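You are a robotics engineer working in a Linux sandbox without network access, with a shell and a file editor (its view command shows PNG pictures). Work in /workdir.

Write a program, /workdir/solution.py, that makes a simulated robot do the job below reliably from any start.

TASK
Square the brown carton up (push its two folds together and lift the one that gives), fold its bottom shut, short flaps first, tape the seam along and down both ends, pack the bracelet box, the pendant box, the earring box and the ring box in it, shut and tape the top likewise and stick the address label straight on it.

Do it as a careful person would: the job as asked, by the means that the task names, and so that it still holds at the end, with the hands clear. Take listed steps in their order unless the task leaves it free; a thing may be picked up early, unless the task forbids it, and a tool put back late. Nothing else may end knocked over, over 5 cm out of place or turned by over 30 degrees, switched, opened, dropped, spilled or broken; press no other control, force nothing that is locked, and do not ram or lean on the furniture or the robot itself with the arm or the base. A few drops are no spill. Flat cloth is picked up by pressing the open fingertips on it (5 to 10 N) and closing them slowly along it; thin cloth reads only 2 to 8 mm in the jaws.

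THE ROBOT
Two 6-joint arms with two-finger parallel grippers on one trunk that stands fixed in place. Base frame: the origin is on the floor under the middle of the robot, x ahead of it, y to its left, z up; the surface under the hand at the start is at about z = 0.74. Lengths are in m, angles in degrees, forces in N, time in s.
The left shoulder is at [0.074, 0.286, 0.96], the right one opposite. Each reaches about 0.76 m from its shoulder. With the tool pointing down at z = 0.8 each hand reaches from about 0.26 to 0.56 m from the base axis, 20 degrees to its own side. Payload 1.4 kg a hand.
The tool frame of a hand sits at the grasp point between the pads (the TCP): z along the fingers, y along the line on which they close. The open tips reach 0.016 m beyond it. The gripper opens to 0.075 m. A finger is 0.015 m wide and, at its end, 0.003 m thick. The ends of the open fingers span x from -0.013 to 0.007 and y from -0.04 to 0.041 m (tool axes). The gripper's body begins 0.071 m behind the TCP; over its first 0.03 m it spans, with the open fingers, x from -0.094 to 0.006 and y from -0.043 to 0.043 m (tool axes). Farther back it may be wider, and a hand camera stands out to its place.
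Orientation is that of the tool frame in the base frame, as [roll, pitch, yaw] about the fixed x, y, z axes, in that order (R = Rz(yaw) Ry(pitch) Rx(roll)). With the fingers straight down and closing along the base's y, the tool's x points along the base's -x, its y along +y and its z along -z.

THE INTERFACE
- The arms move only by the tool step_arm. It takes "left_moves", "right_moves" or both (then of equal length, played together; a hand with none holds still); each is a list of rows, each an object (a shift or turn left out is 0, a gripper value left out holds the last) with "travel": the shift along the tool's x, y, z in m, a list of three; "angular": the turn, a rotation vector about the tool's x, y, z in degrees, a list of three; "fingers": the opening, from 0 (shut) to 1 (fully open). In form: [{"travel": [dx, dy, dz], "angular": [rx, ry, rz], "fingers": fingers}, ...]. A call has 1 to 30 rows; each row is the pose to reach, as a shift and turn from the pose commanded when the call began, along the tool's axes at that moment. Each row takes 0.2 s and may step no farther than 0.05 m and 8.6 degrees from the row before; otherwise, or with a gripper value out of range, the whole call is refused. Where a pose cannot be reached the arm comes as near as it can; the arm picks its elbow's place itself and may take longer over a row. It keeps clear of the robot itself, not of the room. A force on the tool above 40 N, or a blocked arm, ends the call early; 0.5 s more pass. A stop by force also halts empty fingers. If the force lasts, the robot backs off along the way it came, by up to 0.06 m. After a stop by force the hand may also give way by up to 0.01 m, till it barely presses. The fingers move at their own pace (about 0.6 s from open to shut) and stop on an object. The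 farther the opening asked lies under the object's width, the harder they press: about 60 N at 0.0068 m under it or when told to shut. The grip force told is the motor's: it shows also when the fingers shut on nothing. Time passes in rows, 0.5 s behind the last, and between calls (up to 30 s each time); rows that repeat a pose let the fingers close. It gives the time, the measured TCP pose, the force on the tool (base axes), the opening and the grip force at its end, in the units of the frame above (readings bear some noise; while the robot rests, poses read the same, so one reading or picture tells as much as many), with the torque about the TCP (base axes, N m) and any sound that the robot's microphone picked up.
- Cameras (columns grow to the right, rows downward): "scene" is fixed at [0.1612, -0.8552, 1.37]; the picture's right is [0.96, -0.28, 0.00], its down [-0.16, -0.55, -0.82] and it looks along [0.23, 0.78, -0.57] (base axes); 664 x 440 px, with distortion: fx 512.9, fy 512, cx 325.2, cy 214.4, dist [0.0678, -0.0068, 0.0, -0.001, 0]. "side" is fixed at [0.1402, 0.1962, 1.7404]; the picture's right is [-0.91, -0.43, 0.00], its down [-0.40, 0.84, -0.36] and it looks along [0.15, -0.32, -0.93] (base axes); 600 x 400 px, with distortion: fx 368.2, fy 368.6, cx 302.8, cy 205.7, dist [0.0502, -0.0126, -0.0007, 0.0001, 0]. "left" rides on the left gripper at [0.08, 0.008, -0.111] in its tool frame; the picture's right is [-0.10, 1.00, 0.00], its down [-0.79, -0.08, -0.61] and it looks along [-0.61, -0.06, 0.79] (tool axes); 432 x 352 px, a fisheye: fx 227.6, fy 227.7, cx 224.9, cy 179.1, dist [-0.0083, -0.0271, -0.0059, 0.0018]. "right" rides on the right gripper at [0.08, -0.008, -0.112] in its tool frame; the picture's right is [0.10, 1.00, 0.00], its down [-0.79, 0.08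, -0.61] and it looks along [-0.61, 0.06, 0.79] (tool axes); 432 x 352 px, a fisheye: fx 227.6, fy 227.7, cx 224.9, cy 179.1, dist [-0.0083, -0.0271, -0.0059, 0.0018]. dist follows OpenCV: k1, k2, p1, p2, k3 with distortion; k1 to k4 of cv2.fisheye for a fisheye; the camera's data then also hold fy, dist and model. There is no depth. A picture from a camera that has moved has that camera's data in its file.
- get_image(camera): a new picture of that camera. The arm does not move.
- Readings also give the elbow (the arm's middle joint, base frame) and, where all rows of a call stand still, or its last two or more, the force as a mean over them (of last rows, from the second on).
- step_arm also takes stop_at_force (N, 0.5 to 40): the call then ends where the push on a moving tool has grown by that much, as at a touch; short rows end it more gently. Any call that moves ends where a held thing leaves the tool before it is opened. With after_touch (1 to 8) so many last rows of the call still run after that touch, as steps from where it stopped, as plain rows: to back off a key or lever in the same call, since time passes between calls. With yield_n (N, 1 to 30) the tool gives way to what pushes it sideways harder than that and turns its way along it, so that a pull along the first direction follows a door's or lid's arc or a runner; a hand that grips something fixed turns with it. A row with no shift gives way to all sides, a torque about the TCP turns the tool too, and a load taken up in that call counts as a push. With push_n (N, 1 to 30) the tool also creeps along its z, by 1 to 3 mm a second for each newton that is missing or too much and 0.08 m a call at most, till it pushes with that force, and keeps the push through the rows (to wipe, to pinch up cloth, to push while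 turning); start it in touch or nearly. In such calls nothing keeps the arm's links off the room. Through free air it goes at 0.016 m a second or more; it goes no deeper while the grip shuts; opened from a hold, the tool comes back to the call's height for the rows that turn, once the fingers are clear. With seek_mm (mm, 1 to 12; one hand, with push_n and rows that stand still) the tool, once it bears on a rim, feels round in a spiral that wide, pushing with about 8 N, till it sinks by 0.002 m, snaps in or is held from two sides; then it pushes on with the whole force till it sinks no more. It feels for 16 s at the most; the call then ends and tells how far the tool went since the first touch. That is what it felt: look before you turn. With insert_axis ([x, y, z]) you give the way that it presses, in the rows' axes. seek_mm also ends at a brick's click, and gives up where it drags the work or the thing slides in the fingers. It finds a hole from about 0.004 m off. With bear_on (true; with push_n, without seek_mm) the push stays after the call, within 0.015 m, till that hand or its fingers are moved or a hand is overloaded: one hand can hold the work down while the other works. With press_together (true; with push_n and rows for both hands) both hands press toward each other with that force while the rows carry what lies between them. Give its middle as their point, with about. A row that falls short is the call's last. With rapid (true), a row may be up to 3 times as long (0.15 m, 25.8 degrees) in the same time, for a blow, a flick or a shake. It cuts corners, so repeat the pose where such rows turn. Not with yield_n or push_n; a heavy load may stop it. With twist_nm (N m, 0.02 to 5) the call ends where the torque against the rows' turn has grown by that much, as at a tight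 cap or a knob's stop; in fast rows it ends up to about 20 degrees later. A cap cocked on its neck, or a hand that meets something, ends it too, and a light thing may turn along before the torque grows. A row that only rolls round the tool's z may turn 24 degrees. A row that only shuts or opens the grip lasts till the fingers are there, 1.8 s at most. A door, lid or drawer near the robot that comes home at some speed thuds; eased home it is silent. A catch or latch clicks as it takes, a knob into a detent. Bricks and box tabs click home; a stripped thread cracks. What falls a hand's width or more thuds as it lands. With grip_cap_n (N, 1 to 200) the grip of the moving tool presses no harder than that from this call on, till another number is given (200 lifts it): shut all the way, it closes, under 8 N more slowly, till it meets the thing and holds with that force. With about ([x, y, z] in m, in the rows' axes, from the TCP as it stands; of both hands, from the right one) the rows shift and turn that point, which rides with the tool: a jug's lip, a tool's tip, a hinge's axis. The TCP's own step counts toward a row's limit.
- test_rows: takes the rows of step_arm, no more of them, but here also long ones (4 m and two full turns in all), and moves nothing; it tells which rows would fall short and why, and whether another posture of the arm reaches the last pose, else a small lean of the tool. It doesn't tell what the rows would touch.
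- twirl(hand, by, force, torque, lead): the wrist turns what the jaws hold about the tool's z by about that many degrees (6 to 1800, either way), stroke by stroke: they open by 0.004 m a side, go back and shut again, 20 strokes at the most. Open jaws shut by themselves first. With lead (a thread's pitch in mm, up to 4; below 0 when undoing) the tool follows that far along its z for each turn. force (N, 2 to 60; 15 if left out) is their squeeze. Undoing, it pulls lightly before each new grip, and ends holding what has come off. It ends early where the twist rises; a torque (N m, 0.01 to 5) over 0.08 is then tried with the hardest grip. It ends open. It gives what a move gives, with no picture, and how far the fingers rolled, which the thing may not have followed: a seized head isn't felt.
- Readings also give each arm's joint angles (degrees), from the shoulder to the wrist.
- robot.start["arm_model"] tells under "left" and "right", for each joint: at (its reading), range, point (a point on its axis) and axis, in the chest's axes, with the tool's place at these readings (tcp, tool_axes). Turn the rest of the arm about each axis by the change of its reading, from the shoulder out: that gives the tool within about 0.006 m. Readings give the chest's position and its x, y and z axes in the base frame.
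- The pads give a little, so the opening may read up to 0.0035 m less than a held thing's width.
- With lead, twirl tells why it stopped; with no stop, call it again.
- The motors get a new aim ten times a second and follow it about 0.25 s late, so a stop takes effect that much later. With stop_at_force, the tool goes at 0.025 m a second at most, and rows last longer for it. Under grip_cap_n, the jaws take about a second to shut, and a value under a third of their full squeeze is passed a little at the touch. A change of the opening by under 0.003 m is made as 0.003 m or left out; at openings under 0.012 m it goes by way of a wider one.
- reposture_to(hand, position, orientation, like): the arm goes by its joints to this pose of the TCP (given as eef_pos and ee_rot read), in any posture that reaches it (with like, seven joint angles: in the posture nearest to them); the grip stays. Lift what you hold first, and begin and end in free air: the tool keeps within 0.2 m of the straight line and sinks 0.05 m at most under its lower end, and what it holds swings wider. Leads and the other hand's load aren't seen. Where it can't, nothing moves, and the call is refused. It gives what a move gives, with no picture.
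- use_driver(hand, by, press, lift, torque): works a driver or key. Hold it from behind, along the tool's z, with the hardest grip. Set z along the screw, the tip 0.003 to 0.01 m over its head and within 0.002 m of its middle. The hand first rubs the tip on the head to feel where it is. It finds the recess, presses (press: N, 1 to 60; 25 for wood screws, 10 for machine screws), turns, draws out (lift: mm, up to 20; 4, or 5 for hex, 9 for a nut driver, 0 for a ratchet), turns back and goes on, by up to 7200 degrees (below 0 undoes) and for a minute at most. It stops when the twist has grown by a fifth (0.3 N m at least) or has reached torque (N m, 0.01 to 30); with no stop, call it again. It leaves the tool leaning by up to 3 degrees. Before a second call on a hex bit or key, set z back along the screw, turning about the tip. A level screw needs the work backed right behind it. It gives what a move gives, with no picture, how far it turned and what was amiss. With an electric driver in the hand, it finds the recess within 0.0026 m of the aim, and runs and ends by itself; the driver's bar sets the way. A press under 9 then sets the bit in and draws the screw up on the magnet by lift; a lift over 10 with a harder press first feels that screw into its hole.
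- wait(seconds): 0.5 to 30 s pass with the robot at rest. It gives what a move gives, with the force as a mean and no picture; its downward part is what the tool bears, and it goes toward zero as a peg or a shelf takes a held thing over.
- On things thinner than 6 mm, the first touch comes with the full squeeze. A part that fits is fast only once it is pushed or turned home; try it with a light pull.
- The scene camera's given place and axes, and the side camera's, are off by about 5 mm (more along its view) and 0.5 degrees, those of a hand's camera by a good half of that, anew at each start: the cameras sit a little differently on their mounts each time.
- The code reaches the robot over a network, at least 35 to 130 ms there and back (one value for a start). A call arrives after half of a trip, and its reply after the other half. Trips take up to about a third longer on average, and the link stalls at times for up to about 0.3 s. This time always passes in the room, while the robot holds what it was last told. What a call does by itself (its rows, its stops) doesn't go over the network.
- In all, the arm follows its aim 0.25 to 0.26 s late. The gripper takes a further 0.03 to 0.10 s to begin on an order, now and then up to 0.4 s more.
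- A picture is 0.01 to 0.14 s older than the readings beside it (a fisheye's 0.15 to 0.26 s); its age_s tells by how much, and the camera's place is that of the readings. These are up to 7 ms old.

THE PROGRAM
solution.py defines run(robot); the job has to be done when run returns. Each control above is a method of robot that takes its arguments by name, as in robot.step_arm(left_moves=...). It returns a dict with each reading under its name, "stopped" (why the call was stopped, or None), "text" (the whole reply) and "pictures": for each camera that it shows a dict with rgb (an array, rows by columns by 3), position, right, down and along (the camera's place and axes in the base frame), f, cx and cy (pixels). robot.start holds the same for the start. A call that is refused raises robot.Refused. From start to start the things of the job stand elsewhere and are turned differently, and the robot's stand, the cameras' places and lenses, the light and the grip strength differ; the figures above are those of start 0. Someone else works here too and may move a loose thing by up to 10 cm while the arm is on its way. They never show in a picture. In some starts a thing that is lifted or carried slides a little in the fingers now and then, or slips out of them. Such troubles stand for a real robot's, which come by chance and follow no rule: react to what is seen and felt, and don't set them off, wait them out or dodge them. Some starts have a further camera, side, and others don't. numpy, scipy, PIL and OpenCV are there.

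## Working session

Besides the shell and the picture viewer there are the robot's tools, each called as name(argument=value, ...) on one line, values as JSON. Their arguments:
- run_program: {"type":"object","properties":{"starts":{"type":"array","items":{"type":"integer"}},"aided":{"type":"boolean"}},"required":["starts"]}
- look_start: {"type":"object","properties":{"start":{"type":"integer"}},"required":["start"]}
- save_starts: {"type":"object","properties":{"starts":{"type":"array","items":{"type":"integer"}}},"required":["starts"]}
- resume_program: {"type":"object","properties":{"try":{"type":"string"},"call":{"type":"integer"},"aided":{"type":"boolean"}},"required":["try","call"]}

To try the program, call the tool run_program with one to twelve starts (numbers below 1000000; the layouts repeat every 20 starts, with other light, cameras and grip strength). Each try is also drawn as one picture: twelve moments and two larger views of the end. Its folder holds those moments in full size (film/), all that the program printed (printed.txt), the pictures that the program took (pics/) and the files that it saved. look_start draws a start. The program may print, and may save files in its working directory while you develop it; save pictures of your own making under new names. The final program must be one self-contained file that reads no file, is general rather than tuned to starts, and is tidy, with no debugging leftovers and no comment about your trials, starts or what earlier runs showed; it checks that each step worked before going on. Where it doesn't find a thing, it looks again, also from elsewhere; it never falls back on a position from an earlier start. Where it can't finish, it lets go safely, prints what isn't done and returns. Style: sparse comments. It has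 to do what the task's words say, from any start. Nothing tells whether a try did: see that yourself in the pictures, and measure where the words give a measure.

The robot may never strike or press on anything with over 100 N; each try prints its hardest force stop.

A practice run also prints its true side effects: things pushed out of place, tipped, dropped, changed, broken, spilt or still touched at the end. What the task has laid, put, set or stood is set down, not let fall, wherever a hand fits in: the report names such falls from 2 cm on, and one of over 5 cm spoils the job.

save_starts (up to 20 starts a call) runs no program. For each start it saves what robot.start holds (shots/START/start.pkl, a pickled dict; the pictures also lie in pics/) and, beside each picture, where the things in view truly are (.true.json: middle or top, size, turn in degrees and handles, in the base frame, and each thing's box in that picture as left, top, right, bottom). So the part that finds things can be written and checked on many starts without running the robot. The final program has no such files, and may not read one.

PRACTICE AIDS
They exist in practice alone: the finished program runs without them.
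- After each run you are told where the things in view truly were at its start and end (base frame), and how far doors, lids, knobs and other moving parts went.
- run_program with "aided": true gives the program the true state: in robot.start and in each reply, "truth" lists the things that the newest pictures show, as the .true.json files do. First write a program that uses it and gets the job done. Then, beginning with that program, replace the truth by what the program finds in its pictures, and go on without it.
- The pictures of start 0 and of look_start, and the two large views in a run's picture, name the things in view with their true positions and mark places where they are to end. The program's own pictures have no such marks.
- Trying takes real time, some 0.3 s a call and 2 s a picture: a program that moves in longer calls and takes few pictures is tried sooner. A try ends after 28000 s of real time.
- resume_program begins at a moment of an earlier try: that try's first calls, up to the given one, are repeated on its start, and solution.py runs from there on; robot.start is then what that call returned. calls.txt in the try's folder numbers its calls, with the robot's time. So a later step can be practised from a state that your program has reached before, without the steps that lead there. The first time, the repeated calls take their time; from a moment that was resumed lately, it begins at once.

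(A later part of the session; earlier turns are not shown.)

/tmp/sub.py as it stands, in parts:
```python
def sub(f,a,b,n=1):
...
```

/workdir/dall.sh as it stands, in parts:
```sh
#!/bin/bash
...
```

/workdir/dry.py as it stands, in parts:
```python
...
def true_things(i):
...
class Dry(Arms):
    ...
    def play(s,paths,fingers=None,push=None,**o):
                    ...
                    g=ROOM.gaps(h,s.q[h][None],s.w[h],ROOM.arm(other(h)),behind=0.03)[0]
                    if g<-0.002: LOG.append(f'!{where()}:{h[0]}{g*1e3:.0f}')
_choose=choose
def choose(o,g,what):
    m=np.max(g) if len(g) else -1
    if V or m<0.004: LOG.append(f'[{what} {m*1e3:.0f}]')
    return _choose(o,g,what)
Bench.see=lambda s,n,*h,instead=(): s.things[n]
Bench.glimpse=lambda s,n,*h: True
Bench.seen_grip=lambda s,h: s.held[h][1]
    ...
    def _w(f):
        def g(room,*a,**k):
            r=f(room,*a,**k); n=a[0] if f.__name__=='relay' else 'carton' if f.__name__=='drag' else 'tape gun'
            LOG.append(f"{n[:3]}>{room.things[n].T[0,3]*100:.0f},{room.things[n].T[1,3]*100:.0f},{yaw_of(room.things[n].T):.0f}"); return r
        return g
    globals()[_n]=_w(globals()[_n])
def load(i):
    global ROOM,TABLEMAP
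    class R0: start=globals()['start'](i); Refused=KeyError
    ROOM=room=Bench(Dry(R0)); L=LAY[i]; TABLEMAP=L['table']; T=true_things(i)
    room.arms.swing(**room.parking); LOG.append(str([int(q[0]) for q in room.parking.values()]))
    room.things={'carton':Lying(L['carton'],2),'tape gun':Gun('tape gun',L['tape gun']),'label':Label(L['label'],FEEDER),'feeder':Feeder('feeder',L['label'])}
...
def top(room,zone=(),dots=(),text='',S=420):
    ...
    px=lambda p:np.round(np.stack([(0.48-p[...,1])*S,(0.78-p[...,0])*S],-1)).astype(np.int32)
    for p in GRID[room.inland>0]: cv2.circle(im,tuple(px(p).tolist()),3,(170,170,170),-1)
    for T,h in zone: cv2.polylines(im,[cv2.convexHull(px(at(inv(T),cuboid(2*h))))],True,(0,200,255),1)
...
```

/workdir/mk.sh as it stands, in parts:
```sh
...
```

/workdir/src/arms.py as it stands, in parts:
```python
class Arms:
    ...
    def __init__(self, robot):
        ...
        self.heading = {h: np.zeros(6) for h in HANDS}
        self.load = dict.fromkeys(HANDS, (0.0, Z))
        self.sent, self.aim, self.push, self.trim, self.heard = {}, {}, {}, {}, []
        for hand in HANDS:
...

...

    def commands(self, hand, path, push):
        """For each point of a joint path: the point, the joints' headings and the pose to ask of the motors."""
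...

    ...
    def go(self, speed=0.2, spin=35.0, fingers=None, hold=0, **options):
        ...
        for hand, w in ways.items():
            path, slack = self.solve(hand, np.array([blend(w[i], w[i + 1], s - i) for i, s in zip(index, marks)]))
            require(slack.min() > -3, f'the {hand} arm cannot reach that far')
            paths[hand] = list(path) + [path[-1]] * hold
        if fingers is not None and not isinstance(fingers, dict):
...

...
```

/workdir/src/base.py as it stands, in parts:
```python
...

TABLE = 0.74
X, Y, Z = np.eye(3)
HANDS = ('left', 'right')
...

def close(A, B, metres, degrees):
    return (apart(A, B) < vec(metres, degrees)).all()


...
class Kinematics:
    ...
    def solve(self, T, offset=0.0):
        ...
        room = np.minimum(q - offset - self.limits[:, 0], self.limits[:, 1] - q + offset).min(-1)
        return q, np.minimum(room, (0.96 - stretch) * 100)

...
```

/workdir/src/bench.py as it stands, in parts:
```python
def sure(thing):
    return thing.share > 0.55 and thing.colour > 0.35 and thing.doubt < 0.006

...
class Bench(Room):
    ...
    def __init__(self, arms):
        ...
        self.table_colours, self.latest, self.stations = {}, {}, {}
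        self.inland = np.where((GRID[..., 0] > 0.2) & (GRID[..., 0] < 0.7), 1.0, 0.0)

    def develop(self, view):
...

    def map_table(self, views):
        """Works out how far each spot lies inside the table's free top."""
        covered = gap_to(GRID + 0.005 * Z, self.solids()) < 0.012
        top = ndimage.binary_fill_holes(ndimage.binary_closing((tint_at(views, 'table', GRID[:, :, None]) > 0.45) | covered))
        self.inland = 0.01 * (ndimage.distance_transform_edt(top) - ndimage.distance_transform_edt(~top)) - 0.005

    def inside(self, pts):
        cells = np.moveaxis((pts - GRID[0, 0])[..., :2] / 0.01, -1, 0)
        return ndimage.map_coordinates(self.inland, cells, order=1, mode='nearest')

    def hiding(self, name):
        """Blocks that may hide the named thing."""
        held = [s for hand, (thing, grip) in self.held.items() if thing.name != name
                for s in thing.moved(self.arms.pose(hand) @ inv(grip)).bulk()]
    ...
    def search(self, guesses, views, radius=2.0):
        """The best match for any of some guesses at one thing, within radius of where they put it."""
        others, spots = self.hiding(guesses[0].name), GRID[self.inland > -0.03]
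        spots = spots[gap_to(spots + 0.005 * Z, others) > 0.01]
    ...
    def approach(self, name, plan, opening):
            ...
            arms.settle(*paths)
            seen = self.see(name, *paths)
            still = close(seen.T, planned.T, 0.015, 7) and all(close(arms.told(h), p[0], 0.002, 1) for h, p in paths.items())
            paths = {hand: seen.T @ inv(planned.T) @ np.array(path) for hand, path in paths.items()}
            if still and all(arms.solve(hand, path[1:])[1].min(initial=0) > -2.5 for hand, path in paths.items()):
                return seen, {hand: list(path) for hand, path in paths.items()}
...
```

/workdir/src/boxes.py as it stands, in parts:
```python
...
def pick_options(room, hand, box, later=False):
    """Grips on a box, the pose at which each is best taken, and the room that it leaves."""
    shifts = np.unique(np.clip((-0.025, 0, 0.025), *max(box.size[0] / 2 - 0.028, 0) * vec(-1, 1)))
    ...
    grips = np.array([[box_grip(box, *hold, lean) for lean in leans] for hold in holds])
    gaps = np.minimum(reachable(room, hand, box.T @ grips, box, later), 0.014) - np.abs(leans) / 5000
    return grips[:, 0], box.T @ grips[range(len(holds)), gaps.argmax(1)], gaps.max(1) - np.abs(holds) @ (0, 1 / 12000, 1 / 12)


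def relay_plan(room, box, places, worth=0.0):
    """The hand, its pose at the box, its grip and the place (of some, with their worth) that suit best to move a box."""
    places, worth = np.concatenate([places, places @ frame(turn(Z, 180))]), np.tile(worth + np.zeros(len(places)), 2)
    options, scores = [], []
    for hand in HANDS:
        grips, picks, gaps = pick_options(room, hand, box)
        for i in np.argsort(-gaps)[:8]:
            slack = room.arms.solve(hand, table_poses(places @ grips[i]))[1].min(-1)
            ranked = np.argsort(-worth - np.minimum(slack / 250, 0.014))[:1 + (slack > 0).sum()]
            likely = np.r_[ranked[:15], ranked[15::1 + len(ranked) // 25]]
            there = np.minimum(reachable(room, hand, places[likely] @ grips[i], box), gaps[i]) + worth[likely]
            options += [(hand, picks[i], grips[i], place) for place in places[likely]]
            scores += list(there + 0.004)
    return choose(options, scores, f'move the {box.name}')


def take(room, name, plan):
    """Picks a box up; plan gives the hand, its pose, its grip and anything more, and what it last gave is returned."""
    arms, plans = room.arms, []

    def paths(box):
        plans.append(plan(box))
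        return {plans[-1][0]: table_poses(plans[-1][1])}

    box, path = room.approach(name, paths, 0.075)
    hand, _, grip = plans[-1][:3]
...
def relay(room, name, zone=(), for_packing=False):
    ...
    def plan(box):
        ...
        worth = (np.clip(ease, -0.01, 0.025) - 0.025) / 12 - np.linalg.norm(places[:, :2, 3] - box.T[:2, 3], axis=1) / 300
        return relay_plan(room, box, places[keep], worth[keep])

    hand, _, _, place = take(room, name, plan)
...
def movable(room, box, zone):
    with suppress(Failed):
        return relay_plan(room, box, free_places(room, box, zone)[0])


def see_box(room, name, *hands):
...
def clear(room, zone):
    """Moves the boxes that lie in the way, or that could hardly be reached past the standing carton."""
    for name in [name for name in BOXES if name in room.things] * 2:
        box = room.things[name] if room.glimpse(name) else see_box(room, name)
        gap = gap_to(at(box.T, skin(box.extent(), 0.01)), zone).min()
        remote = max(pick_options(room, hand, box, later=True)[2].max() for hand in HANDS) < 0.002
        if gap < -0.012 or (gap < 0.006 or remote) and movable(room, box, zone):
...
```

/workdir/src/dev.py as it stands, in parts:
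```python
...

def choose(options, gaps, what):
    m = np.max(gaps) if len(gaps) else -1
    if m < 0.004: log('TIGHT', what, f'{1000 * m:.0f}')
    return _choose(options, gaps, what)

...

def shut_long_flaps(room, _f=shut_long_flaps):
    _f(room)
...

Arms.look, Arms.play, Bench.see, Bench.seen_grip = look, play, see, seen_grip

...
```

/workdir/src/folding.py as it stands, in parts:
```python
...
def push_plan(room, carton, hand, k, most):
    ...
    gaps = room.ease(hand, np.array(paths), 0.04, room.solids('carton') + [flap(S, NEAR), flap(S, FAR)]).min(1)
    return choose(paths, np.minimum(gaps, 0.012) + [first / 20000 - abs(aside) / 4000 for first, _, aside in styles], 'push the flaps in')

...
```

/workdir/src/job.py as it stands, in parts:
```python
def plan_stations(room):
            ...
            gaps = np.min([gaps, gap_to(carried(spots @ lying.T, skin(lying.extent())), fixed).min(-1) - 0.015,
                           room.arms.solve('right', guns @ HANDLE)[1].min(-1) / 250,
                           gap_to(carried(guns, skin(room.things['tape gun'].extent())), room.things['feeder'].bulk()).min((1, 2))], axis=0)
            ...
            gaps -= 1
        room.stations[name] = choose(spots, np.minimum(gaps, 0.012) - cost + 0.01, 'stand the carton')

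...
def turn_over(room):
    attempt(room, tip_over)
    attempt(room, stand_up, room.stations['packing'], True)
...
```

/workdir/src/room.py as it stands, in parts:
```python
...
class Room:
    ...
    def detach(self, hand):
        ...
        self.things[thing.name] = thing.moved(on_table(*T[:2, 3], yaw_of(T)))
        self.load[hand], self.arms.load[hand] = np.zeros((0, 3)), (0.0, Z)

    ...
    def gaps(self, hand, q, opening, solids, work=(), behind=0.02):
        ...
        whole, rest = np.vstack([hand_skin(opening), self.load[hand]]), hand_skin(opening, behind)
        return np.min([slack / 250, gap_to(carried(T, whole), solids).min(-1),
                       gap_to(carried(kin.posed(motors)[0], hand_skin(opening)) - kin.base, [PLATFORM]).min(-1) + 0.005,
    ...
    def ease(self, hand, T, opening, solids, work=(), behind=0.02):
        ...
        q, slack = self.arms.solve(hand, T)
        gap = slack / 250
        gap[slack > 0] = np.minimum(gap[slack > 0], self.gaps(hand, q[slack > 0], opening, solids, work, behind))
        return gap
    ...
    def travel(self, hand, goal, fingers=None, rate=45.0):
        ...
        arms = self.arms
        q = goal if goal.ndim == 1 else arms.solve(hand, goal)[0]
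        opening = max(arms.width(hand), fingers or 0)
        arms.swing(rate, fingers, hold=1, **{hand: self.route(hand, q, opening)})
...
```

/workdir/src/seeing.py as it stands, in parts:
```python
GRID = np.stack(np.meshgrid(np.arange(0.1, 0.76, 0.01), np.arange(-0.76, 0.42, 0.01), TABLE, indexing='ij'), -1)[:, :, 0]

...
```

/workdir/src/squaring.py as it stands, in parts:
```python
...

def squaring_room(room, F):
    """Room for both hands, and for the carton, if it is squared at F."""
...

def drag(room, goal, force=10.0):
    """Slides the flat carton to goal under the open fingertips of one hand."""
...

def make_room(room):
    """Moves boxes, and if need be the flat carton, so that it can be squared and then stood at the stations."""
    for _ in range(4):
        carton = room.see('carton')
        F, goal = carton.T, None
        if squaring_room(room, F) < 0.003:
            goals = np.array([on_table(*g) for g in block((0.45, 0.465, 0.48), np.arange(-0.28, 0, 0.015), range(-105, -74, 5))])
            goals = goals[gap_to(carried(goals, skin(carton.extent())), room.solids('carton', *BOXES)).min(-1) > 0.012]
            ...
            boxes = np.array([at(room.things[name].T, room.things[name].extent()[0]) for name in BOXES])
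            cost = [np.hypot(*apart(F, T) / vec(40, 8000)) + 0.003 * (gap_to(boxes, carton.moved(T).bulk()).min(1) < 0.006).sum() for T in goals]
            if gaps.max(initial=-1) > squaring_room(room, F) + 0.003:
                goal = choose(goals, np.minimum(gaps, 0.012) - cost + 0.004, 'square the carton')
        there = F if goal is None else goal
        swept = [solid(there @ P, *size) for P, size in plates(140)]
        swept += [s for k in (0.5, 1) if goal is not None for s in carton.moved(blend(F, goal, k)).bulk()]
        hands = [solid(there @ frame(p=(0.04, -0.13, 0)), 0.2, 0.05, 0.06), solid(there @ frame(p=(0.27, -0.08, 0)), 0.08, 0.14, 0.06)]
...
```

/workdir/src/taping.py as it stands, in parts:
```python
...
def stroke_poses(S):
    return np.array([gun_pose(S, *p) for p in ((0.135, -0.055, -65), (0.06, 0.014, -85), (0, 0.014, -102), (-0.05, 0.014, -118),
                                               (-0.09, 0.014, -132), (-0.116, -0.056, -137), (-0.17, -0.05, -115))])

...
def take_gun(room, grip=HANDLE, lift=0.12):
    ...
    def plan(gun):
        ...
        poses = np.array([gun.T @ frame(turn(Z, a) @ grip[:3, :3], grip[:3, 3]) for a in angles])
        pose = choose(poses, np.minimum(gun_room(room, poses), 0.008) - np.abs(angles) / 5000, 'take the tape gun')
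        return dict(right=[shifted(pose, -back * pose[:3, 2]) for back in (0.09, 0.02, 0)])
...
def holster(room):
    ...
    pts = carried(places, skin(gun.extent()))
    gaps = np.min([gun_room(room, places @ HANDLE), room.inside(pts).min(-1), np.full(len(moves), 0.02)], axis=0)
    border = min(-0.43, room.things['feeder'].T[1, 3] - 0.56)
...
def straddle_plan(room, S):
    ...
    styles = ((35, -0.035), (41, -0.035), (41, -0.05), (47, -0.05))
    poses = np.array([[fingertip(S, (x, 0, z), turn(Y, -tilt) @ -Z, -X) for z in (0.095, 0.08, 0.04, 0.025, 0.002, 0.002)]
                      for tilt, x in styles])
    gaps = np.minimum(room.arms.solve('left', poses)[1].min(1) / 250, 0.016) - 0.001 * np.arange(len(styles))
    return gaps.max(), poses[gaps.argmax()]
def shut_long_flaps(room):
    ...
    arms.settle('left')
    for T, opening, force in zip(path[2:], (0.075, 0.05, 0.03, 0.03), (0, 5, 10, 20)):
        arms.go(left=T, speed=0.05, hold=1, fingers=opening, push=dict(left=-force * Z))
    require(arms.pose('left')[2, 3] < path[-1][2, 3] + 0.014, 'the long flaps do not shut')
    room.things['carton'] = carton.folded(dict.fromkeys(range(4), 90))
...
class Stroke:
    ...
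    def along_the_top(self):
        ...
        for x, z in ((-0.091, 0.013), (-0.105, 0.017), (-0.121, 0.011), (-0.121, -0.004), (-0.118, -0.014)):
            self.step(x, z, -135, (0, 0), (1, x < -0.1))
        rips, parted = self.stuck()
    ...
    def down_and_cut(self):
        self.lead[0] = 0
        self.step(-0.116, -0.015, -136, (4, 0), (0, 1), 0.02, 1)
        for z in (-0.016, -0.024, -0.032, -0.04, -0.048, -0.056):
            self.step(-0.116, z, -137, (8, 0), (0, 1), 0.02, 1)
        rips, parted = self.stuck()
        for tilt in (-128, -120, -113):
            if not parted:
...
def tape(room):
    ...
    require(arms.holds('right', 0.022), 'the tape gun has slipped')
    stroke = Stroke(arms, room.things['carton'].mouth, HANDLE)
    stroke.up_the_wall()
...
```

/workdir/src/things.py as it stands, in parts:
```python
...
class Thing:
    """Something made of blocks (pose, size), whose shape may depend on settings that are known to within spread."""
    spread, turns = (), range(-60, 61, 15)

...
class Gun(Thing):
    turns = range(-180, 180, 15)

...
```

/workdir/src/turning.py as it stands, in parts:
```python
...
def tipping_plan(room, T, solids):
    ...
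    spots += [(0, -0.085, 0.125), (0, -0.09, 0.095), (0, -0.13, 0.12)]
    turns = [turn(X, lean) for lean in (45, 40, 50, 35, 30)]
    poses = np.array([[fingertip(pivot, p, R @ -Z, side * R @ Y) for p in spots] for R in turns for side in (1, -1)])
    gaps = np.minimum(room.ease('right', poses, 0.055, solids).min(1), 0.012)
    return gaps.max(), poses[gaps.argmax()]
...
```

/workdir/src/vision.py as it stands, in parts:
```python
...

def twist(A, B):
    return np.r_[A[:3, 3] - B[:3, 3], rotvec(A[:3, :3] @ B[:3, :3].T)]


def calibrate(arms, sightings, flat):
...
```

```bash
cd /workdir; cp -r src src_1830; python3 - <<'E'
exec(open('/tmp/sub.py').read())
# table
sub('seeing',"np.arange(0.1, 0.76, 0.01), np.arange(-0.76, 0.42, 0.01)","np.arange(0.1, 0.78, 0.01), np.arange(-0.76, 0.48, 0.01)")
sub('bench','''        """Works out how far each spot lies inside the table's free top."""
''','''        """Works out how far each spot lies inside the table's top; the floor beyond it may have the same colour."""
''')
sub('bench','''        self.inland = 0.01 * (ndimage.d''','''        x, y = GRID[..., 0], GRID[..., 1]
        front = x[1 + np.argmin(np.cumsum(top[:30, 45:95].mean(1) - 0.5)), 0]
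        left = y[0, 76 + np.argmin(np.cumsum(0.5 - top[25:45, 76:].mean(0)))]
        top &= (np.abs(x - front - TOP[0] / 2) < TOP[0] / 2 + 0.005) & (np.abs(y - left + TOP[1] / 2) < TOP[1] / 2 + 0.005)
        self.inland = 0.01 * (ndimage.d''')
sub('base',"TABLE = 0.74\n","TABLE, TOP = 0.74, (0.46, 0.98)\n")
sub('bench',"return thing.share > 0.55 and","return thing.share > thing.least and")
sub('things',"    spread, turns = (), range(-60, 61, 15)","    spread, turns, least = (), range(-60, 61, 15), 0.55")
sub('things',"    turns = range(-180, 180, 15)","    turns, least = range(-180, 180, 15), 0.4")
# nearest feasible IK
sub('arms',"        self.load = dict.fromkeys(HANDS, (0.0, Z))\n","        self.load, self.tip = dict.fromkeys(HANDS, (0.0, Z)), dict.fromkeys(HANDS, 0.016 * Z)\n")
sub('arms','''    def commands(self''','''    def nearest(self, hand, goal):
        """Joint angles for a pose; at the joints' limits its turn is given up to keep the working tip in place."""
        kin, tip, (q, slack) = self.kin[hand], frame(p=self.tip[hand]), self.solve(hand, goal)
        low, high = (kin.limits + (1, -1)).T + self.offset[hand]
        if (q < low).any() or (q > high).any():
            miss = lambda q: twist(kin.forward(q) @ tip, goal @ tip) * (1500, 1500, 1500, 1, 1, 1)
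            q = least_squares(miss, np.clip(q, low + 0.01, high - 0.01), bounds=(low, high), max_nfev=10).x
        require(close(kin.forward(q) @ tip, goal @ tip, 0.01, 15), f'the {hand} arm cannot reach that far')
        return q

    def commands(self''')
sub('arms',"tip, (q, slack) = self.kin[hand], frame(p=self.tip[hand]), self.solve(hand, goal)","tip, q = self.kin[hand], frame(p=self.tip[hand]), self.solve(hand, goal)[0]")
sub('arms','''            path, slack = self.solve(hand, np.array([blend(w[i], w[i + 1], s - i) for i, s in zip(index, marks)]))
            require(slack.min() > -3, f'the {hand} arm cannot reach that far')
            paths[hand] = list(path) + [path[-1]] * hold''','''            path = [self.nearest(hand, blend(w[i], w[i + 1], s - i)) for i, s in zip(index, marks)]
            paths[hand] = path + path[-1:] * hold''')
sub('vision','''def twist(A, B):
    return np.r_[A[:3, 3] - B[:3, 3], rotvec(A[:3, :3] @ B[:3, :3].T)]


''','')
sub('base','''def close(A''','''def twist(A, B):
    return np.r_[A[:3, 3] - B[:3, 3], rotvec(A[:3, :3] @ B[:3, :3].T)]


def close(A''')
sub('room','''def choose(options''','''def leeway(slack):
    """Degrees left to the nearest joint limit, counted as room (m); a few too many can be made up for."""
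    return np.interp(slack, (-100, -8, -7, 0, 25), (-0.4, -0.01, -0.0039, 0, 0.1))


def choose(options''')
sub('room',"np.min([slack / 250, gap_to","np.min([leeway(slack), gap_to")
sub('room','''        gap = slack / 250
        gap[slack > 0] = np.minimum(gap[slack > 0], self.gaps(hand, q[slack > 0], opening, solids, work, behind))''','''        gap, near = leeway(slack), slack > -7
        gap[near] = np.minimum(gap[near], self.gaps(hand, q[near], opening, solids, work, behind))''')
sub('room',"else arms.solve(hand, goal)[0]\n        opening","else arms.nearest(hand, goal)\n        opening")
sub('room',"        self.load[hand], self.arms.load[hand] = np.zeros((0, 3)), (0.0, Z)","        self.load[hand], self.arms.load[hand], self.arms.tip[hand] = np.zeros((0, 3)), (0.0, Z), 0.016 * Z")
sub('bench','''            seen = self.see(name, *paths)
            still = close(seen.T, planned.T, 0.015, 7) and all(close(arms.told(h), p[0], 0.002, 1) for h, p in paths.items())
''','''            there = {hand: arms.told(hand) for hand in paths}
            seen = self.see(name, *paths)
            still = close(seen.T, planned.T, 0.015, 7) and all(close(arms.told(h), T, 0.002, 1) for h, T in there.items())
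''')
sub('bench',"[1].min(initial=0) > -2.5 for","[1].min(initial=0) > -4 - 2 * tries for")
sub('bench',"        for _ in range(4):\n            planned","        for tries in range(4):\n            planned")
# tip over
sub('turning','''    turns = [turn(X, lean) for lean in (45, 40, 50, 35, 30)]
    poses = np.array([[fingertip(pivot, p, R @ -Z, side * R @ Y) for p in spots] for R in turns for side in (1, -1)])
''','''    turns = [[turn(X, lean) for lean in np.interp(range(len(spots)), (2, 7), leans)]
             for leans in ((27, 45), (27, 35), (33, 48), (20, 35), (15, 20))]
    poses = np.array([[fingertip(pivot, p, R @ -Z, side * R @ Y) for p, R in zip(spots, way)] for way in turns for side in (1, -1)])
''')
# gun
sub('taping',"(-0.116, -0.056, -137), (-0.17","(-0.116, -0.056, -140), (-0.17")
sub('taping',"self.step(x, z, -135, (0, 0), (1, x < -0.1))","self.step(x, z, -135 + 200 * min(z - 0.011, 0), (0, 0), (1, x < -0.1))")
sub('taping',"self.step(-0.116, -0.015, -136,","self.step(-0.116, -0.015, -141,")
sub('taping',"self.step(-0.116, z, -137,","self.step(-0.116, z, -142,")
sub('taping',"for tilt in (-128, -120, -113):","for tilt in (-135, -128, -120, -113):")
sub('taping',"    stroke = Stroke(arms, room","    arms.tip['right'] = at(inv(HANDLE), ROLLER)\n    stroke = Stroke(arms, room")
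sub('taping','''for z in (0.095, 0.08, 0.04, 0.025, 0.002, 0.002)]''','''for z in (0.095, 0.08, 0.04, 0.03, 0.02, 0.01, 0.002, 0.002)]''')
sub('taping','''    for T, opening, force in zip(path[2:], (0.075, 0.05, 0.03, 0.03), (0, 5, 10, 20)):
        arms.go(left=T, speed=0.05, hold=1, fingers=opening, push=dict(left=-force * Z))
''','''    lead = np.zeros(3)
    for T, opening, force in zip(path[2:], (0.075, 0.062, 0.055, 0.05, 0.05, 0.04), (2, 5, 9, 13, 17, 18)):
        arms.go(left=shifted(T, lead), speed=0.05, hold=1, fingers=opening, push=dict(left=-force * Z))
        lead = np.clip(lead + 0.6 * (T - arms.pose('left'))[:3, 3] * (1, 1, 0), -0.015, 0.015)
''')
# drag
s=open('src/squaring.py').read()
i=s.index('def drag(room'); j=s.index('def make_room')
s=s[:i]+'''def drag_way(start, goal):
    """Poses of the flat carton on its way; it turns with the fingers only while it slides, so it may have to be swayed."""
    metres, degrees = apart(start, goal)
    sways = int(np.ceil(max(0.01 * (degrees - 2) - metres, 0) / 0.07))
    return [shifted(blend(start, goal, s), -0.035 * X * (i % 2) * (sways > 0)) for i, s in enumerate(np.linspace(0, 1, max(2 * sways, 2) + 1))]


def drag(room, goal, force=10.0):
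    """Slides the flat carton to goal under the open fingertips of one hand."""

    def plan(carton):
        turns = [turn(Z, bearing) @ turn(Y, lean) for bearing in range(0, 360, 15) for lean in (-24, -12, 0, 12, 24)]
        grips = np.array([fingertip(np.eye(4), (a, 0, 0.009), R @ -Z, R @ -X) for a in (0.04, 0.07, 0.1) for R in turns])
        poses = np.array([carton.T, *drag_way(carton.T, goal), goal]) @ grips[:, None]
        poses[:, (0, -1), 2, 3] += 0.05
        return easiest(room, poses, 0.012 - np.abs(grips[:, 0, 3] - 0.07) / 20, 'drag the carton', 0.075)

    arms = room.arms
    carton, paths = room.approach('carton', plan, 0.075)
    (hand, path), = paths.items()
    arms.go(**{hand: shifted(path[1], 0.015 * Z)}, speed=0.06, hold=1)
    arms.settle(hand)
    arms.go(**{hand: path[1]}, speed=0.04, hold=1)
    arms.press(**{hand: force})
    for A, B in zip(path[1:], path[2:-1]):
        arms.go(**{hand: B}, speed=0.04, hold=1, push={hand: force * (0.4 * unit(B[:3, 3] - A[:3, 3]) - Z)})
    room.things['carton'] = carton.moved(goal)
    arms.press(**{hand: 0})
    arms.go(**{hand: path[-1]}, speed=0.08, hold=1)


'''+s[j:]
open('src/squaring.py','w').write(s)
sub('squaring','''    for _ in range(4):
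        carton = room.see('carton')
        F, goal = carton.T, None
        if squaring_room(room, F) < 0.003:''','''    for enough in (0.003, 0.001, -0.001, -0.003, -0.005):
        carton = room.see('carton')
        F, goal = carton.T, None
        if squaring_room(room, F) < enough:''')
sub('squaring',"for k in (0.5, 1) if goal is not None for s in carton.moved(blend(F, goal, k)).bulk()]","for T in (drag_way(F, goal)[1:] if goal is not None else ()) for s in carton.moved(T).bulk()]")
sub('squaring',"np.hypot(*apart(F, T) / vec(40, 8000))","np.hypot(*apart(F, T) / vec(40, 5000))")
sub('squaring',"block((0.45, 0.465, 0.48), np.arange(-0.28, 0, 0.015), range(-105, -74, 5))","block((0.435, 0.45, 0.465, 0.48), np.arange(-0.28, 0, 0.015), range(-110, -74, 5))")
sub('job',"room.arms.solve('right', guns @ HANDLE)[1].min(-1) / 250,","leeway(room.arms.solve('right', guns @ HANDLE)[1].min(-1)),")
sub('taping',"np.minimum(room.arms.solve('left', poses)[1].min(1) / 250, 0.016)","np.minimum(leeway(room.arms.solve('left', poses)[1].min(1)), 0.016)")
sub('boxes',"np.minimum(slack / 250, 0.014))[:1 + (slack > 0).sum()]","np.minimum(leeway(slack), 0.014))[:1 + (slack > -7).sum()]")
sub('job',"attempt(room, tip_over)","attempt(room, tip_over, tries=4)")
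s=open('src/dev.py').read()
i=s.index('def shut_long_flaps'); j=s.index('Arms.look, Arms.play, Bench.see')
open('src/dev.py','w').write(s[:i]+s[j:])
# dry: fuzz
sub('dry.py',"    ROOM=room=Bench(Dry(R0)); L=LAY[i]; TABLEMAP=L['table']; T=true_things(i)\n","""    ROOM=room=Bench(Dry(R0)); L=LAY[i]; TABLEMAP=np.zeros(GRID.shape[:2]); t=L['table']; TABLEMAP[:t.shape[0],:t.shape[1]]=t; T=true_things(i)
    if seed:
        for h in HANDS: room.arms.offset[h]=RNG.normal(0,1,6)*(0.2,0.5,0.3,3,1.5,2)
""")
sub('dry.py',"def load(i):\n    global ROOM,TABLEMAP\n","def load(i):\n    global ROOM,TABLEMAP,RNG,seed\n    seed,i=divmod(i,100); RNG=np.random.default_rng(seed*100+i)\n")
sub('dry.py',"Bench.see=lambda s,n,*h,instead=(): s.things[n]\n","""seed=0
def _see(s,n,*h,instead=()):
    t=s.things[n]
    if seed and n!='label': d=RNG.normal(0,1,3)*(0.002,0.002,0.8); s.things[n]=t.moved(on_table(*(vec(*t.T[:2,3],yaw_of(t.T))+d)))
    return s.things[n]
Bench.see=_see
""")
E
python3 - <<'E'
import pickle,numpy as np
L=pickle.load(open('/workdir/layouts.pkl','rb'))
for i in range(20):
    t=L[i]['table']; top=t>0.45
    print(i,t.shape,'left',round(-0.76+0.01*(76+np.argmin(np.cumsum(0.5-top[25:45,76:].mean(0)))),2),'feeder',L[i]['label'][:2,3].round(2),'right',round(-0.76+0.01*np.argmax(top[25:45].mean(0)>0.5),2),end=' | ')
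E
```

```text
0 (66, 118) left 0.31 feeder [0.5  0.12] right -0.76 | 1 (66, 118) left 0.36 feeder [0.6  0.13] right -0.76 | 2 (66, 118) left 0.36 feeder [0.49 0.14] right -0.76 | 3 (66, 118) left 0.31 feeder [0.53 0.12] right -0.76 | 4 (66, 118) left 0.31 feeder [0.53 0.01] right -0.76 | 5 (66, 118) left 0.29 feeder [0.62 0.12] right -0.76 | 6 (66, 118) left 0.41 feeder [0.6  0.18] right -0.58 | 7 (66, 118) left 0.32 feeder [0.5  0.06] right -0.76 | 8 (66, 118) left 0.26 feeder [0.55 0.03] right -0.76 | 9 (66, 118) left 0.41 feeder [0.48 0.2 ] right -0.76 | 10 (66, 118) left 0.27 feeder [0.51 0.01] right -0.76 | 11 (66, 118) left 0.3 feeder [0.55 0.04] right -0.76 | 12 (66, 118) left 0.37 feeder [0.51 0.21] right -0.62 | 13 (66, 118) left 0.36 feeder [0.45 0.14] right -0.63 | 14 (66, 118) left 0.27 feeder [0.49 0.08] right -0.76 | 15 (66, 118) left 0.36 feeder [0.48 0.19] right -0.76 | 16 (66, 118) left 0.26 feeder [0.49 0.03] right -0.76 | 17 (66, 118) left 0.35 feeder [0.64 0.1 ] right -0.65 | 18 (66, 118) left 0.4 feeder [0.51 0.22] right -0.58 | 19 (66, 118) left 0.32 feeder [0.62 0.13] right -0.76 | 
```

```bash
cd /workdir; time ./dall.sh $(seq 0 19) | cut -c1-420
```

```text
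0 [0.32 -0.18] sim 942s cpu 18s [-27, -25] tap>39,-50,10 [square the carton 2] bra>41,23,60 ear>26,3,60 car>46,-13,-100 !fold_pair:r-5 bra>26,-23,90 pen>26,15,150 !stick:r-16 tap>38,-50,14
1 [0.48 -0.1 ] sim 384s cpu 13s [-27, -25] tap>49,-51,25 [move the earring box -2] [move the earring box -4] ear>34,-48,90 car>48,-11,-105 !fold_pair:r-5 <tape: the right arm cannot reach that far> FAILED tape the bottom
2 [0.32 -0.08] sim 37s cpu 28s [-27, -25] tap>41,-54,14 [move the bracelet box -5] <square: there is no room to move the bracelet box> FAILED square the carton up
3 [0.35 -0.16] sim 1028s cpu 17s [-27, -80] tap>48,-51,47 [move the bracelet box 0] bra>41,15,-120 ear>36,25,0 car>45,-14,-95 !fold_pair:r-5 bra>39,10,150 pen>29,15,150 ear>34,17,-60 rin>24,5,-180 !stick:r-16 tap>42,-51,2
4 [0.36 -0.13] sim 1017s cpu 15s [-78, -25] tap>42,-59,12 bra>31,10,120 [move the earring box 3] ear>43,7,150 car>46,-24,-105 !fold_pair:r-4 pen>31,10,-60 rin>34,20,-150 !stick:r-20 tap>44,-49,-8
5 [0.46 -0.12] sim 946s cpu 10s [-27, -80] tap>53,-53,27 !fold_pair:r-5 bra>61,-30,-120 pen>53,-30,60 ear>46,5,150 !stick:r-16 tap>55,-49,7
6 [0.46 -0.02] sim 1019s cpu 16s [-27, -80] tap>50,-43,35 [move the earring box 1] [move the earring box -3] ear>36,28,60 car>46,-7,-95 !fold_pair:r-5 bra>46,5,-30 pen>43,7,150 ear>46,5,150 rin>33,17,120 !stick:r-16 tap>50,-37,5
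7 [0.34 -0.14] sim 1004s cpu 19s [-27, -80] tap>37,-58,8 [square the carton 3] bra>43,18,-150 [move the earring box -2] [move the earring box -4] ear>24,5,120 car>45,-20,-100 !fold_pair:r-5 bra>26,-25,-90 pen>24,18,150 !stick:r-12 tap>41,-46,3
8 [0.42 -0.17] sim 1025s cpu 18s [-27, -80] tap>51,-62,20 bra>31,2,-180 pen>53,20,-120 car>46,-24,-95 !fold_pair:r-5 pen>31,3,-150 ear>34,18,120 rin>39,10,-120 !stick:r-16 tap>45,-52,5
9 [0.38 -0.04] sim 1029s cpu 18s [-27, -80] tap>38,-46,23 [square the carton 4] bra>36,15,-90 [move the earring box 4] [move the earring box -0] ear>23,-42,-90 car>48,-8,-105 !fold_pair:r-5 bra>41,8,-30 pen>36,10,-30 ear>26,-30,120 rin>26,15,150 !stick:r-18 tap>38,-40,-2
10 [0.34 -0.16] sim 21s cpu 7s [-27, -25] tap>43,-56,18 [square the carton -5] <square: there is no room to square the carton> FAILED square the carton up
11 [0.42 -0.17] sim 1058s cpu 18s [-78, -25] tap>41,-60,11 bra>41,5,-180 rin>28,23,30 car>48,-22,-105 !fold_pair:r-5 bra>29,-27,90 pen>31,10,120 ear>36,15,120 rin>33,20,30 !stick:r-16 tap>45,-52,6
12 [0.4 -0.07] sim 1008s cpu 13s [-27, -80] tap>40,-38,22 [square the carton -3] bra>51,-53,-120 rin>26,10,30 car>46,-2,-105 !fold_pair:r-5 pen>36,15,120 ear>36,15,-60 [fold a flap 1] !stick:r-18 tap>44,-38,17
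13 [0.32 -0.07] sim 1049s cpu 21s [-78, -25] [move the tape gun 4] tap>36,-52,9 [square the carton 2] bra>31,15,0 pen>48,28,60 car>46,-13,-100 !fold_pair:r-5 pen>29,10,-60 ear>29,10,120 rin>24,18,-30 !stick:r-23 [move the tape gun 4] tap>36,-42,4
14 [0.33 -0.2 ] sim 961s cpu 17s [-27, -25] tap>40,-57,10 [square the carton 1] bra>26,18,150 ear>23,7,150 rin>23,-3,150 car>48,-20,-105 !fold_pair:r-5 pen>36,8,150 !stick:r-20 tap>46,-55,-10
15 [0.37 -0.06] sim 969s cpu 20s [-27, -25] tap>45,-51,26 bra>34,27,60 rin>28,-45,-90 car>46,-11,-100 !fold_pair:r-5 bra>26,-0,-120 pen>26,15,150 !stick:r-20 tap>39,-43,21
16 [0.36 -0.17] sim 990s cpu 19s [-27, -25] tap>38,-60,10 bra>41,13,30 [move the earring box 3] ear>23,15,0 car>46,-22,-100 !fold_pair:r-4 bra>26,-28,90 ear>26,10,-30 rin>33,18,-90 [fold a flap 2] !stick:r-21 tap>40,-52,5
17 [0.47 -0.13] sim 968s cpu 11s [-27, -25] tap>55,-51,30 !fold_pair:r-5 bra>49,-33,60 pen>34,3,90 ear>39,13,120 rin>34,20,120 !stick:r-16 tap>51,-49,20
18 [0.37 -0.05] sim 967s cpu 11s [-27, -25] tap>40,-36,50 bra>51,-47,60 !prise_open:l-44 !let_go:l-55 !overfold:l-43 !let_go:l-35 [stand the carton up -3] [fold a flap 4] !fold_pair:l-3 pen>34,12,-30 ear>26,15,-30 rin>41,8,-120 [fold a flap -2] !stick:r-18 tap>44,-34,5
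19 [0.45 -0.12] sim 947s cpu 11s [-27, -25] tap>50,-53,25 pen>36,10,-30 !fold_pair:r-5 bra>61,-30,-120 ear>46,5,150 rin>39,15,-150 !stick:r-16 tap>50,-45,5
real	2m44.432s
user	5m12.924s
sys	0m3.653s
```

```bash
cd /workdir; cat > /tmp/tv.py <<'E'
import sys
ids=[int(a) for a in sys.argv[1:]]; sys.argv=sys.argv[:1]
__name__='x'; exec(open('/workdir/dry.py').read())
ims=[]
for i in ids:
    room=load(i); take_stock=lambda r:None; g=room.things['tape gun']; prepare(room); room.things['old']=g
    im=top(room,station_zone(room)+g.bulk(),(),str(i),S=400); ims.append(im)
rows=[np.hstack(ims[k:k+2]) for k in range(0,len(ims),2)]
cv2.imwrite('/workdir/v/a.png',np.vstack(rows))
E
python3 /tmp/tv.py 18 2 10 1 6 12
```

```text
(no output)
```

View /workdir/v/a.png

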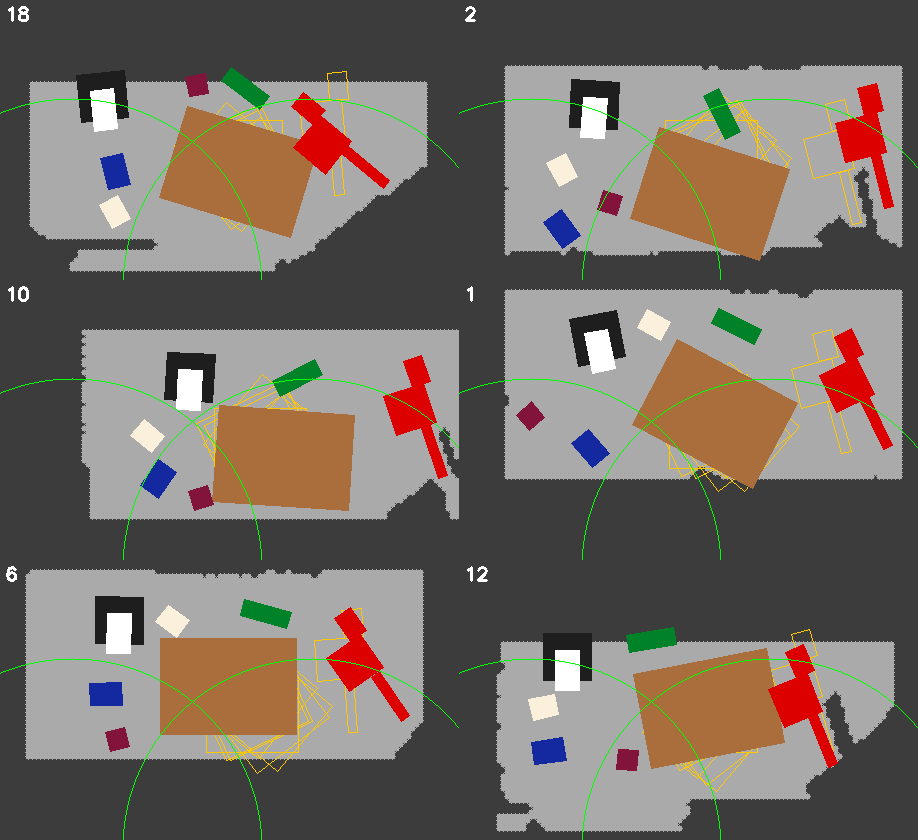

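```bash
cd /workdir; python3 - <<'E'
exec(open('/tmp/sub.py').read())
s=open('src/bench.py').read()
i=s.index('    def map_table'); j=s.index('    def hiding')
s=s[:i]+'''    def map_table(self, views):
        """Finds the table's top by its front and left edges; beyond the others the floor may have its colour."""
        covered = gap_to(GRID + 0.005 * Z, self.solids()) < 0.012
        top = ndimage.binary_fill_holes(ndimage.binary_closing((tint_at(views, 'table', GRID[:, :, None]) > 0.45) | covered))
        front = GRID[1 + np.argmin(np.cumsum(top[:30, 45:95].mean(1) - 0.5)), 0, 0]
        left = GRID[0, 76 + np.argmin(np.cumsum(0.5 - top[25:45, 76:].mean(0))), 1]
        self.middle = vec(max(front, GRID[covered][:, 0].max() - TOP[0]), left) + TOP * (0.5, -0.5)

    def inside(self, pts):
        """How far points lie inside the table's edges."""
        return (TOP / 2 - np.abs(pts[..., :2] - self.middle)).min(-1) if self.middle is not None else np.ones(pts.shape[:-1])

'''+s[j:]
open('src/bench.py','w').write(s)
sub('bench',"        self.inland = np.where((GRID[..., 0] > 0.2) & (GRID[..., 0] < 0.7), 1.0, 0.0)\n","        self.middle = vec(0.45, -0.15)\n")
sub('bench',".min(-1) if self.middle is not None else np.ones(pts.shape[:-1])",".min(-1)")
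sub('bench',"GRID[self.inland > -0.03]","GRID[self.inside(GRID) > -0.05]")
sub('base',"TABLE, TOP = 0.74, (0.46, 0.98)\n","TABLE, TOP = 0.74, np.array([0.46, 0.98])\n")
sub('taping',"room.inside(pts).min(-1), np.full","room.inside(carried(places, np.vstack(gun.extent()[1:]))).min(-1), np.full")
sub('dry.py',"GRID[room.inland>0]","GRID[room.inside(GRID)>0]")
E
grep -n inland src/*.py /tmp/rl.py; ./dall.sh 1 2 10 12 18 6 3 7 | cut -c1-420
```

```text
/tmp/rl.py:11:    inl=pickle.load(open("/tmp/inl_%s.pkl"%run.split("start")[1],"rb")) if run.startswith("074") else r["inland"]; r.pop('inland'); room.__dict__.update(r)
/tmp/rl.py:12:    room.inland=np.pad(inl,((0,0),(GRID.shape[1]-inl.shape[1],0)),mode='edge')
1 [0.48 -0.1 ] sim 968s cpu 20s [-27, -25] tap>49,-53,25 [move the earring box -2] [move the earring box -4] ear>34,-48,90 car>48,-11,-105 !fold_pair:r-5 bra>61,-30,60 pen>36,15,120 rin>36,18,30 !stick:r-16 tap>49,-43,15
2 [0.32 -0.08] sim 37s cpu 28s [-27, -25] tap>37,-52,14 [move the bracelet box -5] <square: there is no room to move the bracelet box> FAILED square the carton up
3 [0.35 -0.16] sim 989s cpu 18s [-27, -80] tap>40,-53,17 [move the bracelet box 0] bra>41,15,-120 car>48,-14,-105 !fold_pair:r-5 bra>56,-28,90 pen>29,15,150 ear>38,7,150 rin>24,5,-180 !stick:r-16 tap>42,-51,2
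6 [0.46 -0.02] sim 1020s cpu 20s [-27, -80] tap>46,-49,25 [move the earring box 1] [move the earring box -3] ear>36,28,90 car>46,-8,-90 !fold_pair:r-5 bra>46,5,-30 pen>43,7,150 ear>36,10,120 rin>33,17,90 !stick:r-16 tap>50,-37,5
7 [0.34 -0.14] sim 1004s cpu 19s [-27, -80] tap>37,-58,8 [square the carton 3] bra>43,18,-150 [move the earring box -2] [move the earring box -4] ear>24,5,120 car>45,-20,-100 !fold_pair:r-5 bra>26,-25,-90 pen>24,18,150 !stick:r-12 tap>41,-46,3
10 [0.34 -0.16] sim 953s cpu 15s [-27, -25] tap>43,-64,18 bra>31,20,-180 car>46,-26,-105 !fold_pair:r-4 ear>36,10,150 rin>23,5,-180 !stick:r-16 tap>43,-56,18
12 [0.4 -0.07] sim 1001s cpu 24s [-27, -80] tap>42,-52,22 bra>26,-35,-60 car>46,-8,-80 !fold_pair:r-5 pen>36,15,120 ear>36,15,-60 rin>28,10,-30 !stick:r-18 tap>44,-38,17
18 [0.37 -0.05] sim 988s cpu 19s [-27, -25] tap>38,-50,15 [move the bracelet box -0] bra>24,-40,90 rin>56,-37,0 car>48,-5,-105 !fold_pair:r-5 bra>26,-40,90 pen>36,15,-60 ear>26,15,-30 !stick:r-18 tap>44,-34,5
```

```bash
cd /workdir; python3 - <<'E'
exec(open('/tmp/sub.py').read())
sub('base',"np.zeros(3)\n\n    def move","np.zeros(3)\n        self.limits[2, 0] = np.degrees(np.arctan2(self.fore[2], self.fore[0])) + 10\n\n    def move")
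sub('base',"np.minimum(room, (0.96 - stretch) * 100)","np.minimum(room, (0.97 - stretch) * 100)")
sub('room','''def choose(options, gaps, what):
    """The option that leaves the most room (m)."""
    require(len(gaps) and np.max(gaps) > -0.004, f'there is no room to {what}')
    return options[int(np.argmax(gaps))]''','''def choose(options, gaps, what, cost=0.0):
    """The option that leaves the most room (m), less its cost."""
    gaps = np.asarray(gaps)
    require((gaps > -0.004).any(), f'there is no room to {what}')
    return options[int(np.argmax(np.where(gaps > -0.004, gaps - cost, -1)))]''')
sub('boxes','''the pose at which each is best taken, and the room that it leaves."""''','''the pose at which each is best taken, the room that it leaves and its cost."""''')
sub('boxes','''    gaps = np.minimum(reachable(room, hand, box.T @ grips, box, later), 0.014) - np.abs(leans) / 5000
    return grips[:, 0], box.T @ grips[range(len(holds)), gaps.argmax(1)], gaps.max(1) - np.abs(holds) @ (0, 1 / 12000, 1 / 12)
''','''    gaps = np.minimum(reachable(room, hand, box.T @ grips, box, later), 0.014)
    cost = np.abs(leans) / 5000 + np.abs(holds) @ [[0], [1 / 12000], [1 / 12]]
    best = range(len(holds)), (gaps - cost).argmax(1)
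    return grips[:, 0], box.T @ grips[best], gaps[best], cost[best]
''')
sub('boxes','''    options, scores = [], []
    for hand in HANDS:
        grips, picks, gaps = pick_options(room, hand, box)
        for i in np.argsort(-gaps)[:8]:''','''    options, least, costs = [], [], []
    for hand in HANDS:
        grips, picks, gaps, cost = pick_options(room, hand, box)
        for i in np.argsort(cost - gaps)[:8]:''')
sub('boxes','''            there = np.minimum(reachable(room, hand, places[likely] @ grips[i], box), gaps[i]) + worth[likely]
            options += [(hand, picks[i], grips[i], place) for place in places[likely]]
            scores += list(there + 0.004)
    return choose(options, scores, f'move the {box.name}')
''','''            options += [(hand, picks[i], grips[i], place) for place in places[likely]]
            least += list(np.minimum(reachable(room, hand, places[likely] @ grips[i], box), gaps[i]))
            costs += list(0.6 * cost[i] - worth[likely])
    return choose(options, least, f'move the {box.name}', costs)


def halfway_plan(room, box):
    """As relay_plan, to a place between the arms, from which the other hand can carry on."""
    places = free_places(room, box)[0]
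    places = places[np.abs(places[:, 1, 3]) < 0.11]
    grips = np.array([box_grip(box, *hold) for hold in block(box_turns(box), range(-45, 46, 15), (0,))])
    both = np.min([reachable(room, hand, places[:, None] @ grips, box).max(-1) for hand in HANDS], axis=0)
    return relay_plan(room, box, places[both > 0], np.minimum(both[both > 0], 0.015) / 2)
''')
sub('boxes','''        return relay_plan(room, box, places[keep], worth[keep])
''','''        with suppress(Failed):
            return relay_plan(room, box, places[keep], worth[keep])
        return halfway_plan(room, box)
''')
sub('boxes',"for name in [name for name in BOXES if name in room.things] * 2:","for name in [name for name in BOXES if name in room.things] * 3:")
sub('boxes',"        remote = max(pick_options(room, hand, box, later=True)[2].max() for hand in HANDS) < 0.002","        remote = max(np.subtract(*pick_options(room, hand, box, later=True)[2:]).max() for hand in HANDS) < 0.002")
sub('squaring',"choose(goals, np.minimum(gaps, 0.012) - cost + 0.004, 'square the carton')","choose(goals, np.minimum(gaps, 0.012), 'square the carton', cost)")
sub('squaring',"        there = F if goal is None else goal\n","        there = F if goal is None else goal\n        require(squaring_room(room, there) > -0.007, 'there is no room to square the carton')\n")
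sub('job',"choose(spots, np.minimum(gaps, 0.012) - cost + 0.01, 'stand the carton')","choose(spots, np.minimum(gaps, 0.012) + 0.005, 'stand the carton', cost)")
sub('taping',"choose(poses, np.minimum(gun_room(room, poses), 0.008) - np.abs(angles) / 5000, 'take the tape gun')","choose(poses, np.minimum(gun_room(room, poses), 0.008), 'take the tape gun', np.abs(angles) / 5000)")
sub('folding',"choose(paths, np.minimum(gaps, 0.012) + [first / 20000 - abs(aside) / 4000 for first, _, aside in styles], 'push the flaps in')","choose(paths, np.minimum(gaps, 0.012), 'push the flaps in', [abs(aside) / 4000 - first / 20000 for first, _, aside in styles])")
sub('dev',"def choose(options, gaps, what):","def choose(options, gaps, what, cost=0.0):")
sub('dev',"_choose(options, gaps, what)","_choose(options, gaps, what, cost)")
sub('dry.py',"def choose(o,g,what):","def require(c,t):\n    if not c: raise Failed(t+'@'+where())\ndef choose(o,g,what,c=0.0):")
sub('dry.py',"_choose(o,g,what)","_choose(o,g,what,c)")
sub('dry.py',"if V or m<0.004:","if V or m<0.001:")
sub('dry.py',"if g<-0.002: LOG","if g<{'fold_pair':-0.008,'stick':-0.026}.get(where(),-0.004): LOG")
sub('dry.py',"LOG.append(f\"{n[:3]}>","(LOG if V or not seed else []).append(f\"{n[:3]}>")
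sub('dry.py',"; LOG.append(str([int(q[0]) for q in room.parking.values()]))","")
E
./dall.sh 2 1 102 202 101 106 108 110 103 100 117 113 104 109 112 118 | cut -c1-420
```

```text
1 [0.48 -0.1 ] sim 968s cpu 19s tap>49,-53,25 ear>34,-48,90 car>48,-11,-105 bra>61,-27,60 pen>36,15,120 rin>36,17,-60 tap>49,-43,15
2 [0.32 -0.08] sim 981s cpu 20s tap>37,-52,14 bra>48,27,-150 car>48,-13,-105 bra>26,-3,-120 pen>26,-3,60 ear>36,17,-0 tap>37,-46,14
100 [0.32 -0.18] sim 940s cpu 18s
101 [0.48 -0.1 ] sim 969s cpu 20s
102 [0.32 -0.08] sim 981s cpu 20s !step:r-5
103 [0.35 -0.16] sim 987s cpu 19s !step:r-7
104 [0.36 -0.13] sim 1014s cpu 16s !step:r-4
106 [0.46 -0.02] sim 1016s cpu 19s [move the earring box 1]
108 [0.42 -0.17] sim 1014s cpu 18s
109 [0.38 -0.04] sim 1031s cpu 20s [move the earring box 0] !step:r-5
110 [0.34 -0.16] sim 970s cpu 17s
112 [0.4 -0.07] sim 997s cpu 24s
113 [0.32 -0.07] sim 1076s cpu 31s <square: the left arm finds no free way@prise_open>
117 [0.47 -0.13] sim 960s cpu 11s
118 [0.37 -0.05] sim 974s cpu 19s
202 [0.32 -0.08] sim 980s cpu 19s
```

```bash
cd /workdir; cat > src/x.py <<'E'
RESCUE = False


def run(robot):
    faulthandler.dump_traceback_later(1500, exit=True)
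    room, step = restore(robot, '076_start37', 459)
    room.middle = vec(0.52, -0.18)
    room.arms.wait()
    steps(room, 4, 6)
E
./mk.sh $(cat PARTS) dev x; (./dall.sh 105 107 111 114 115 116 119 200 201 203 204 206 207 208 209 210 211 212 213 214 215 216 218 219 > /tmp/fz.txt 2>&1 &)
```

```text
(no output)
```

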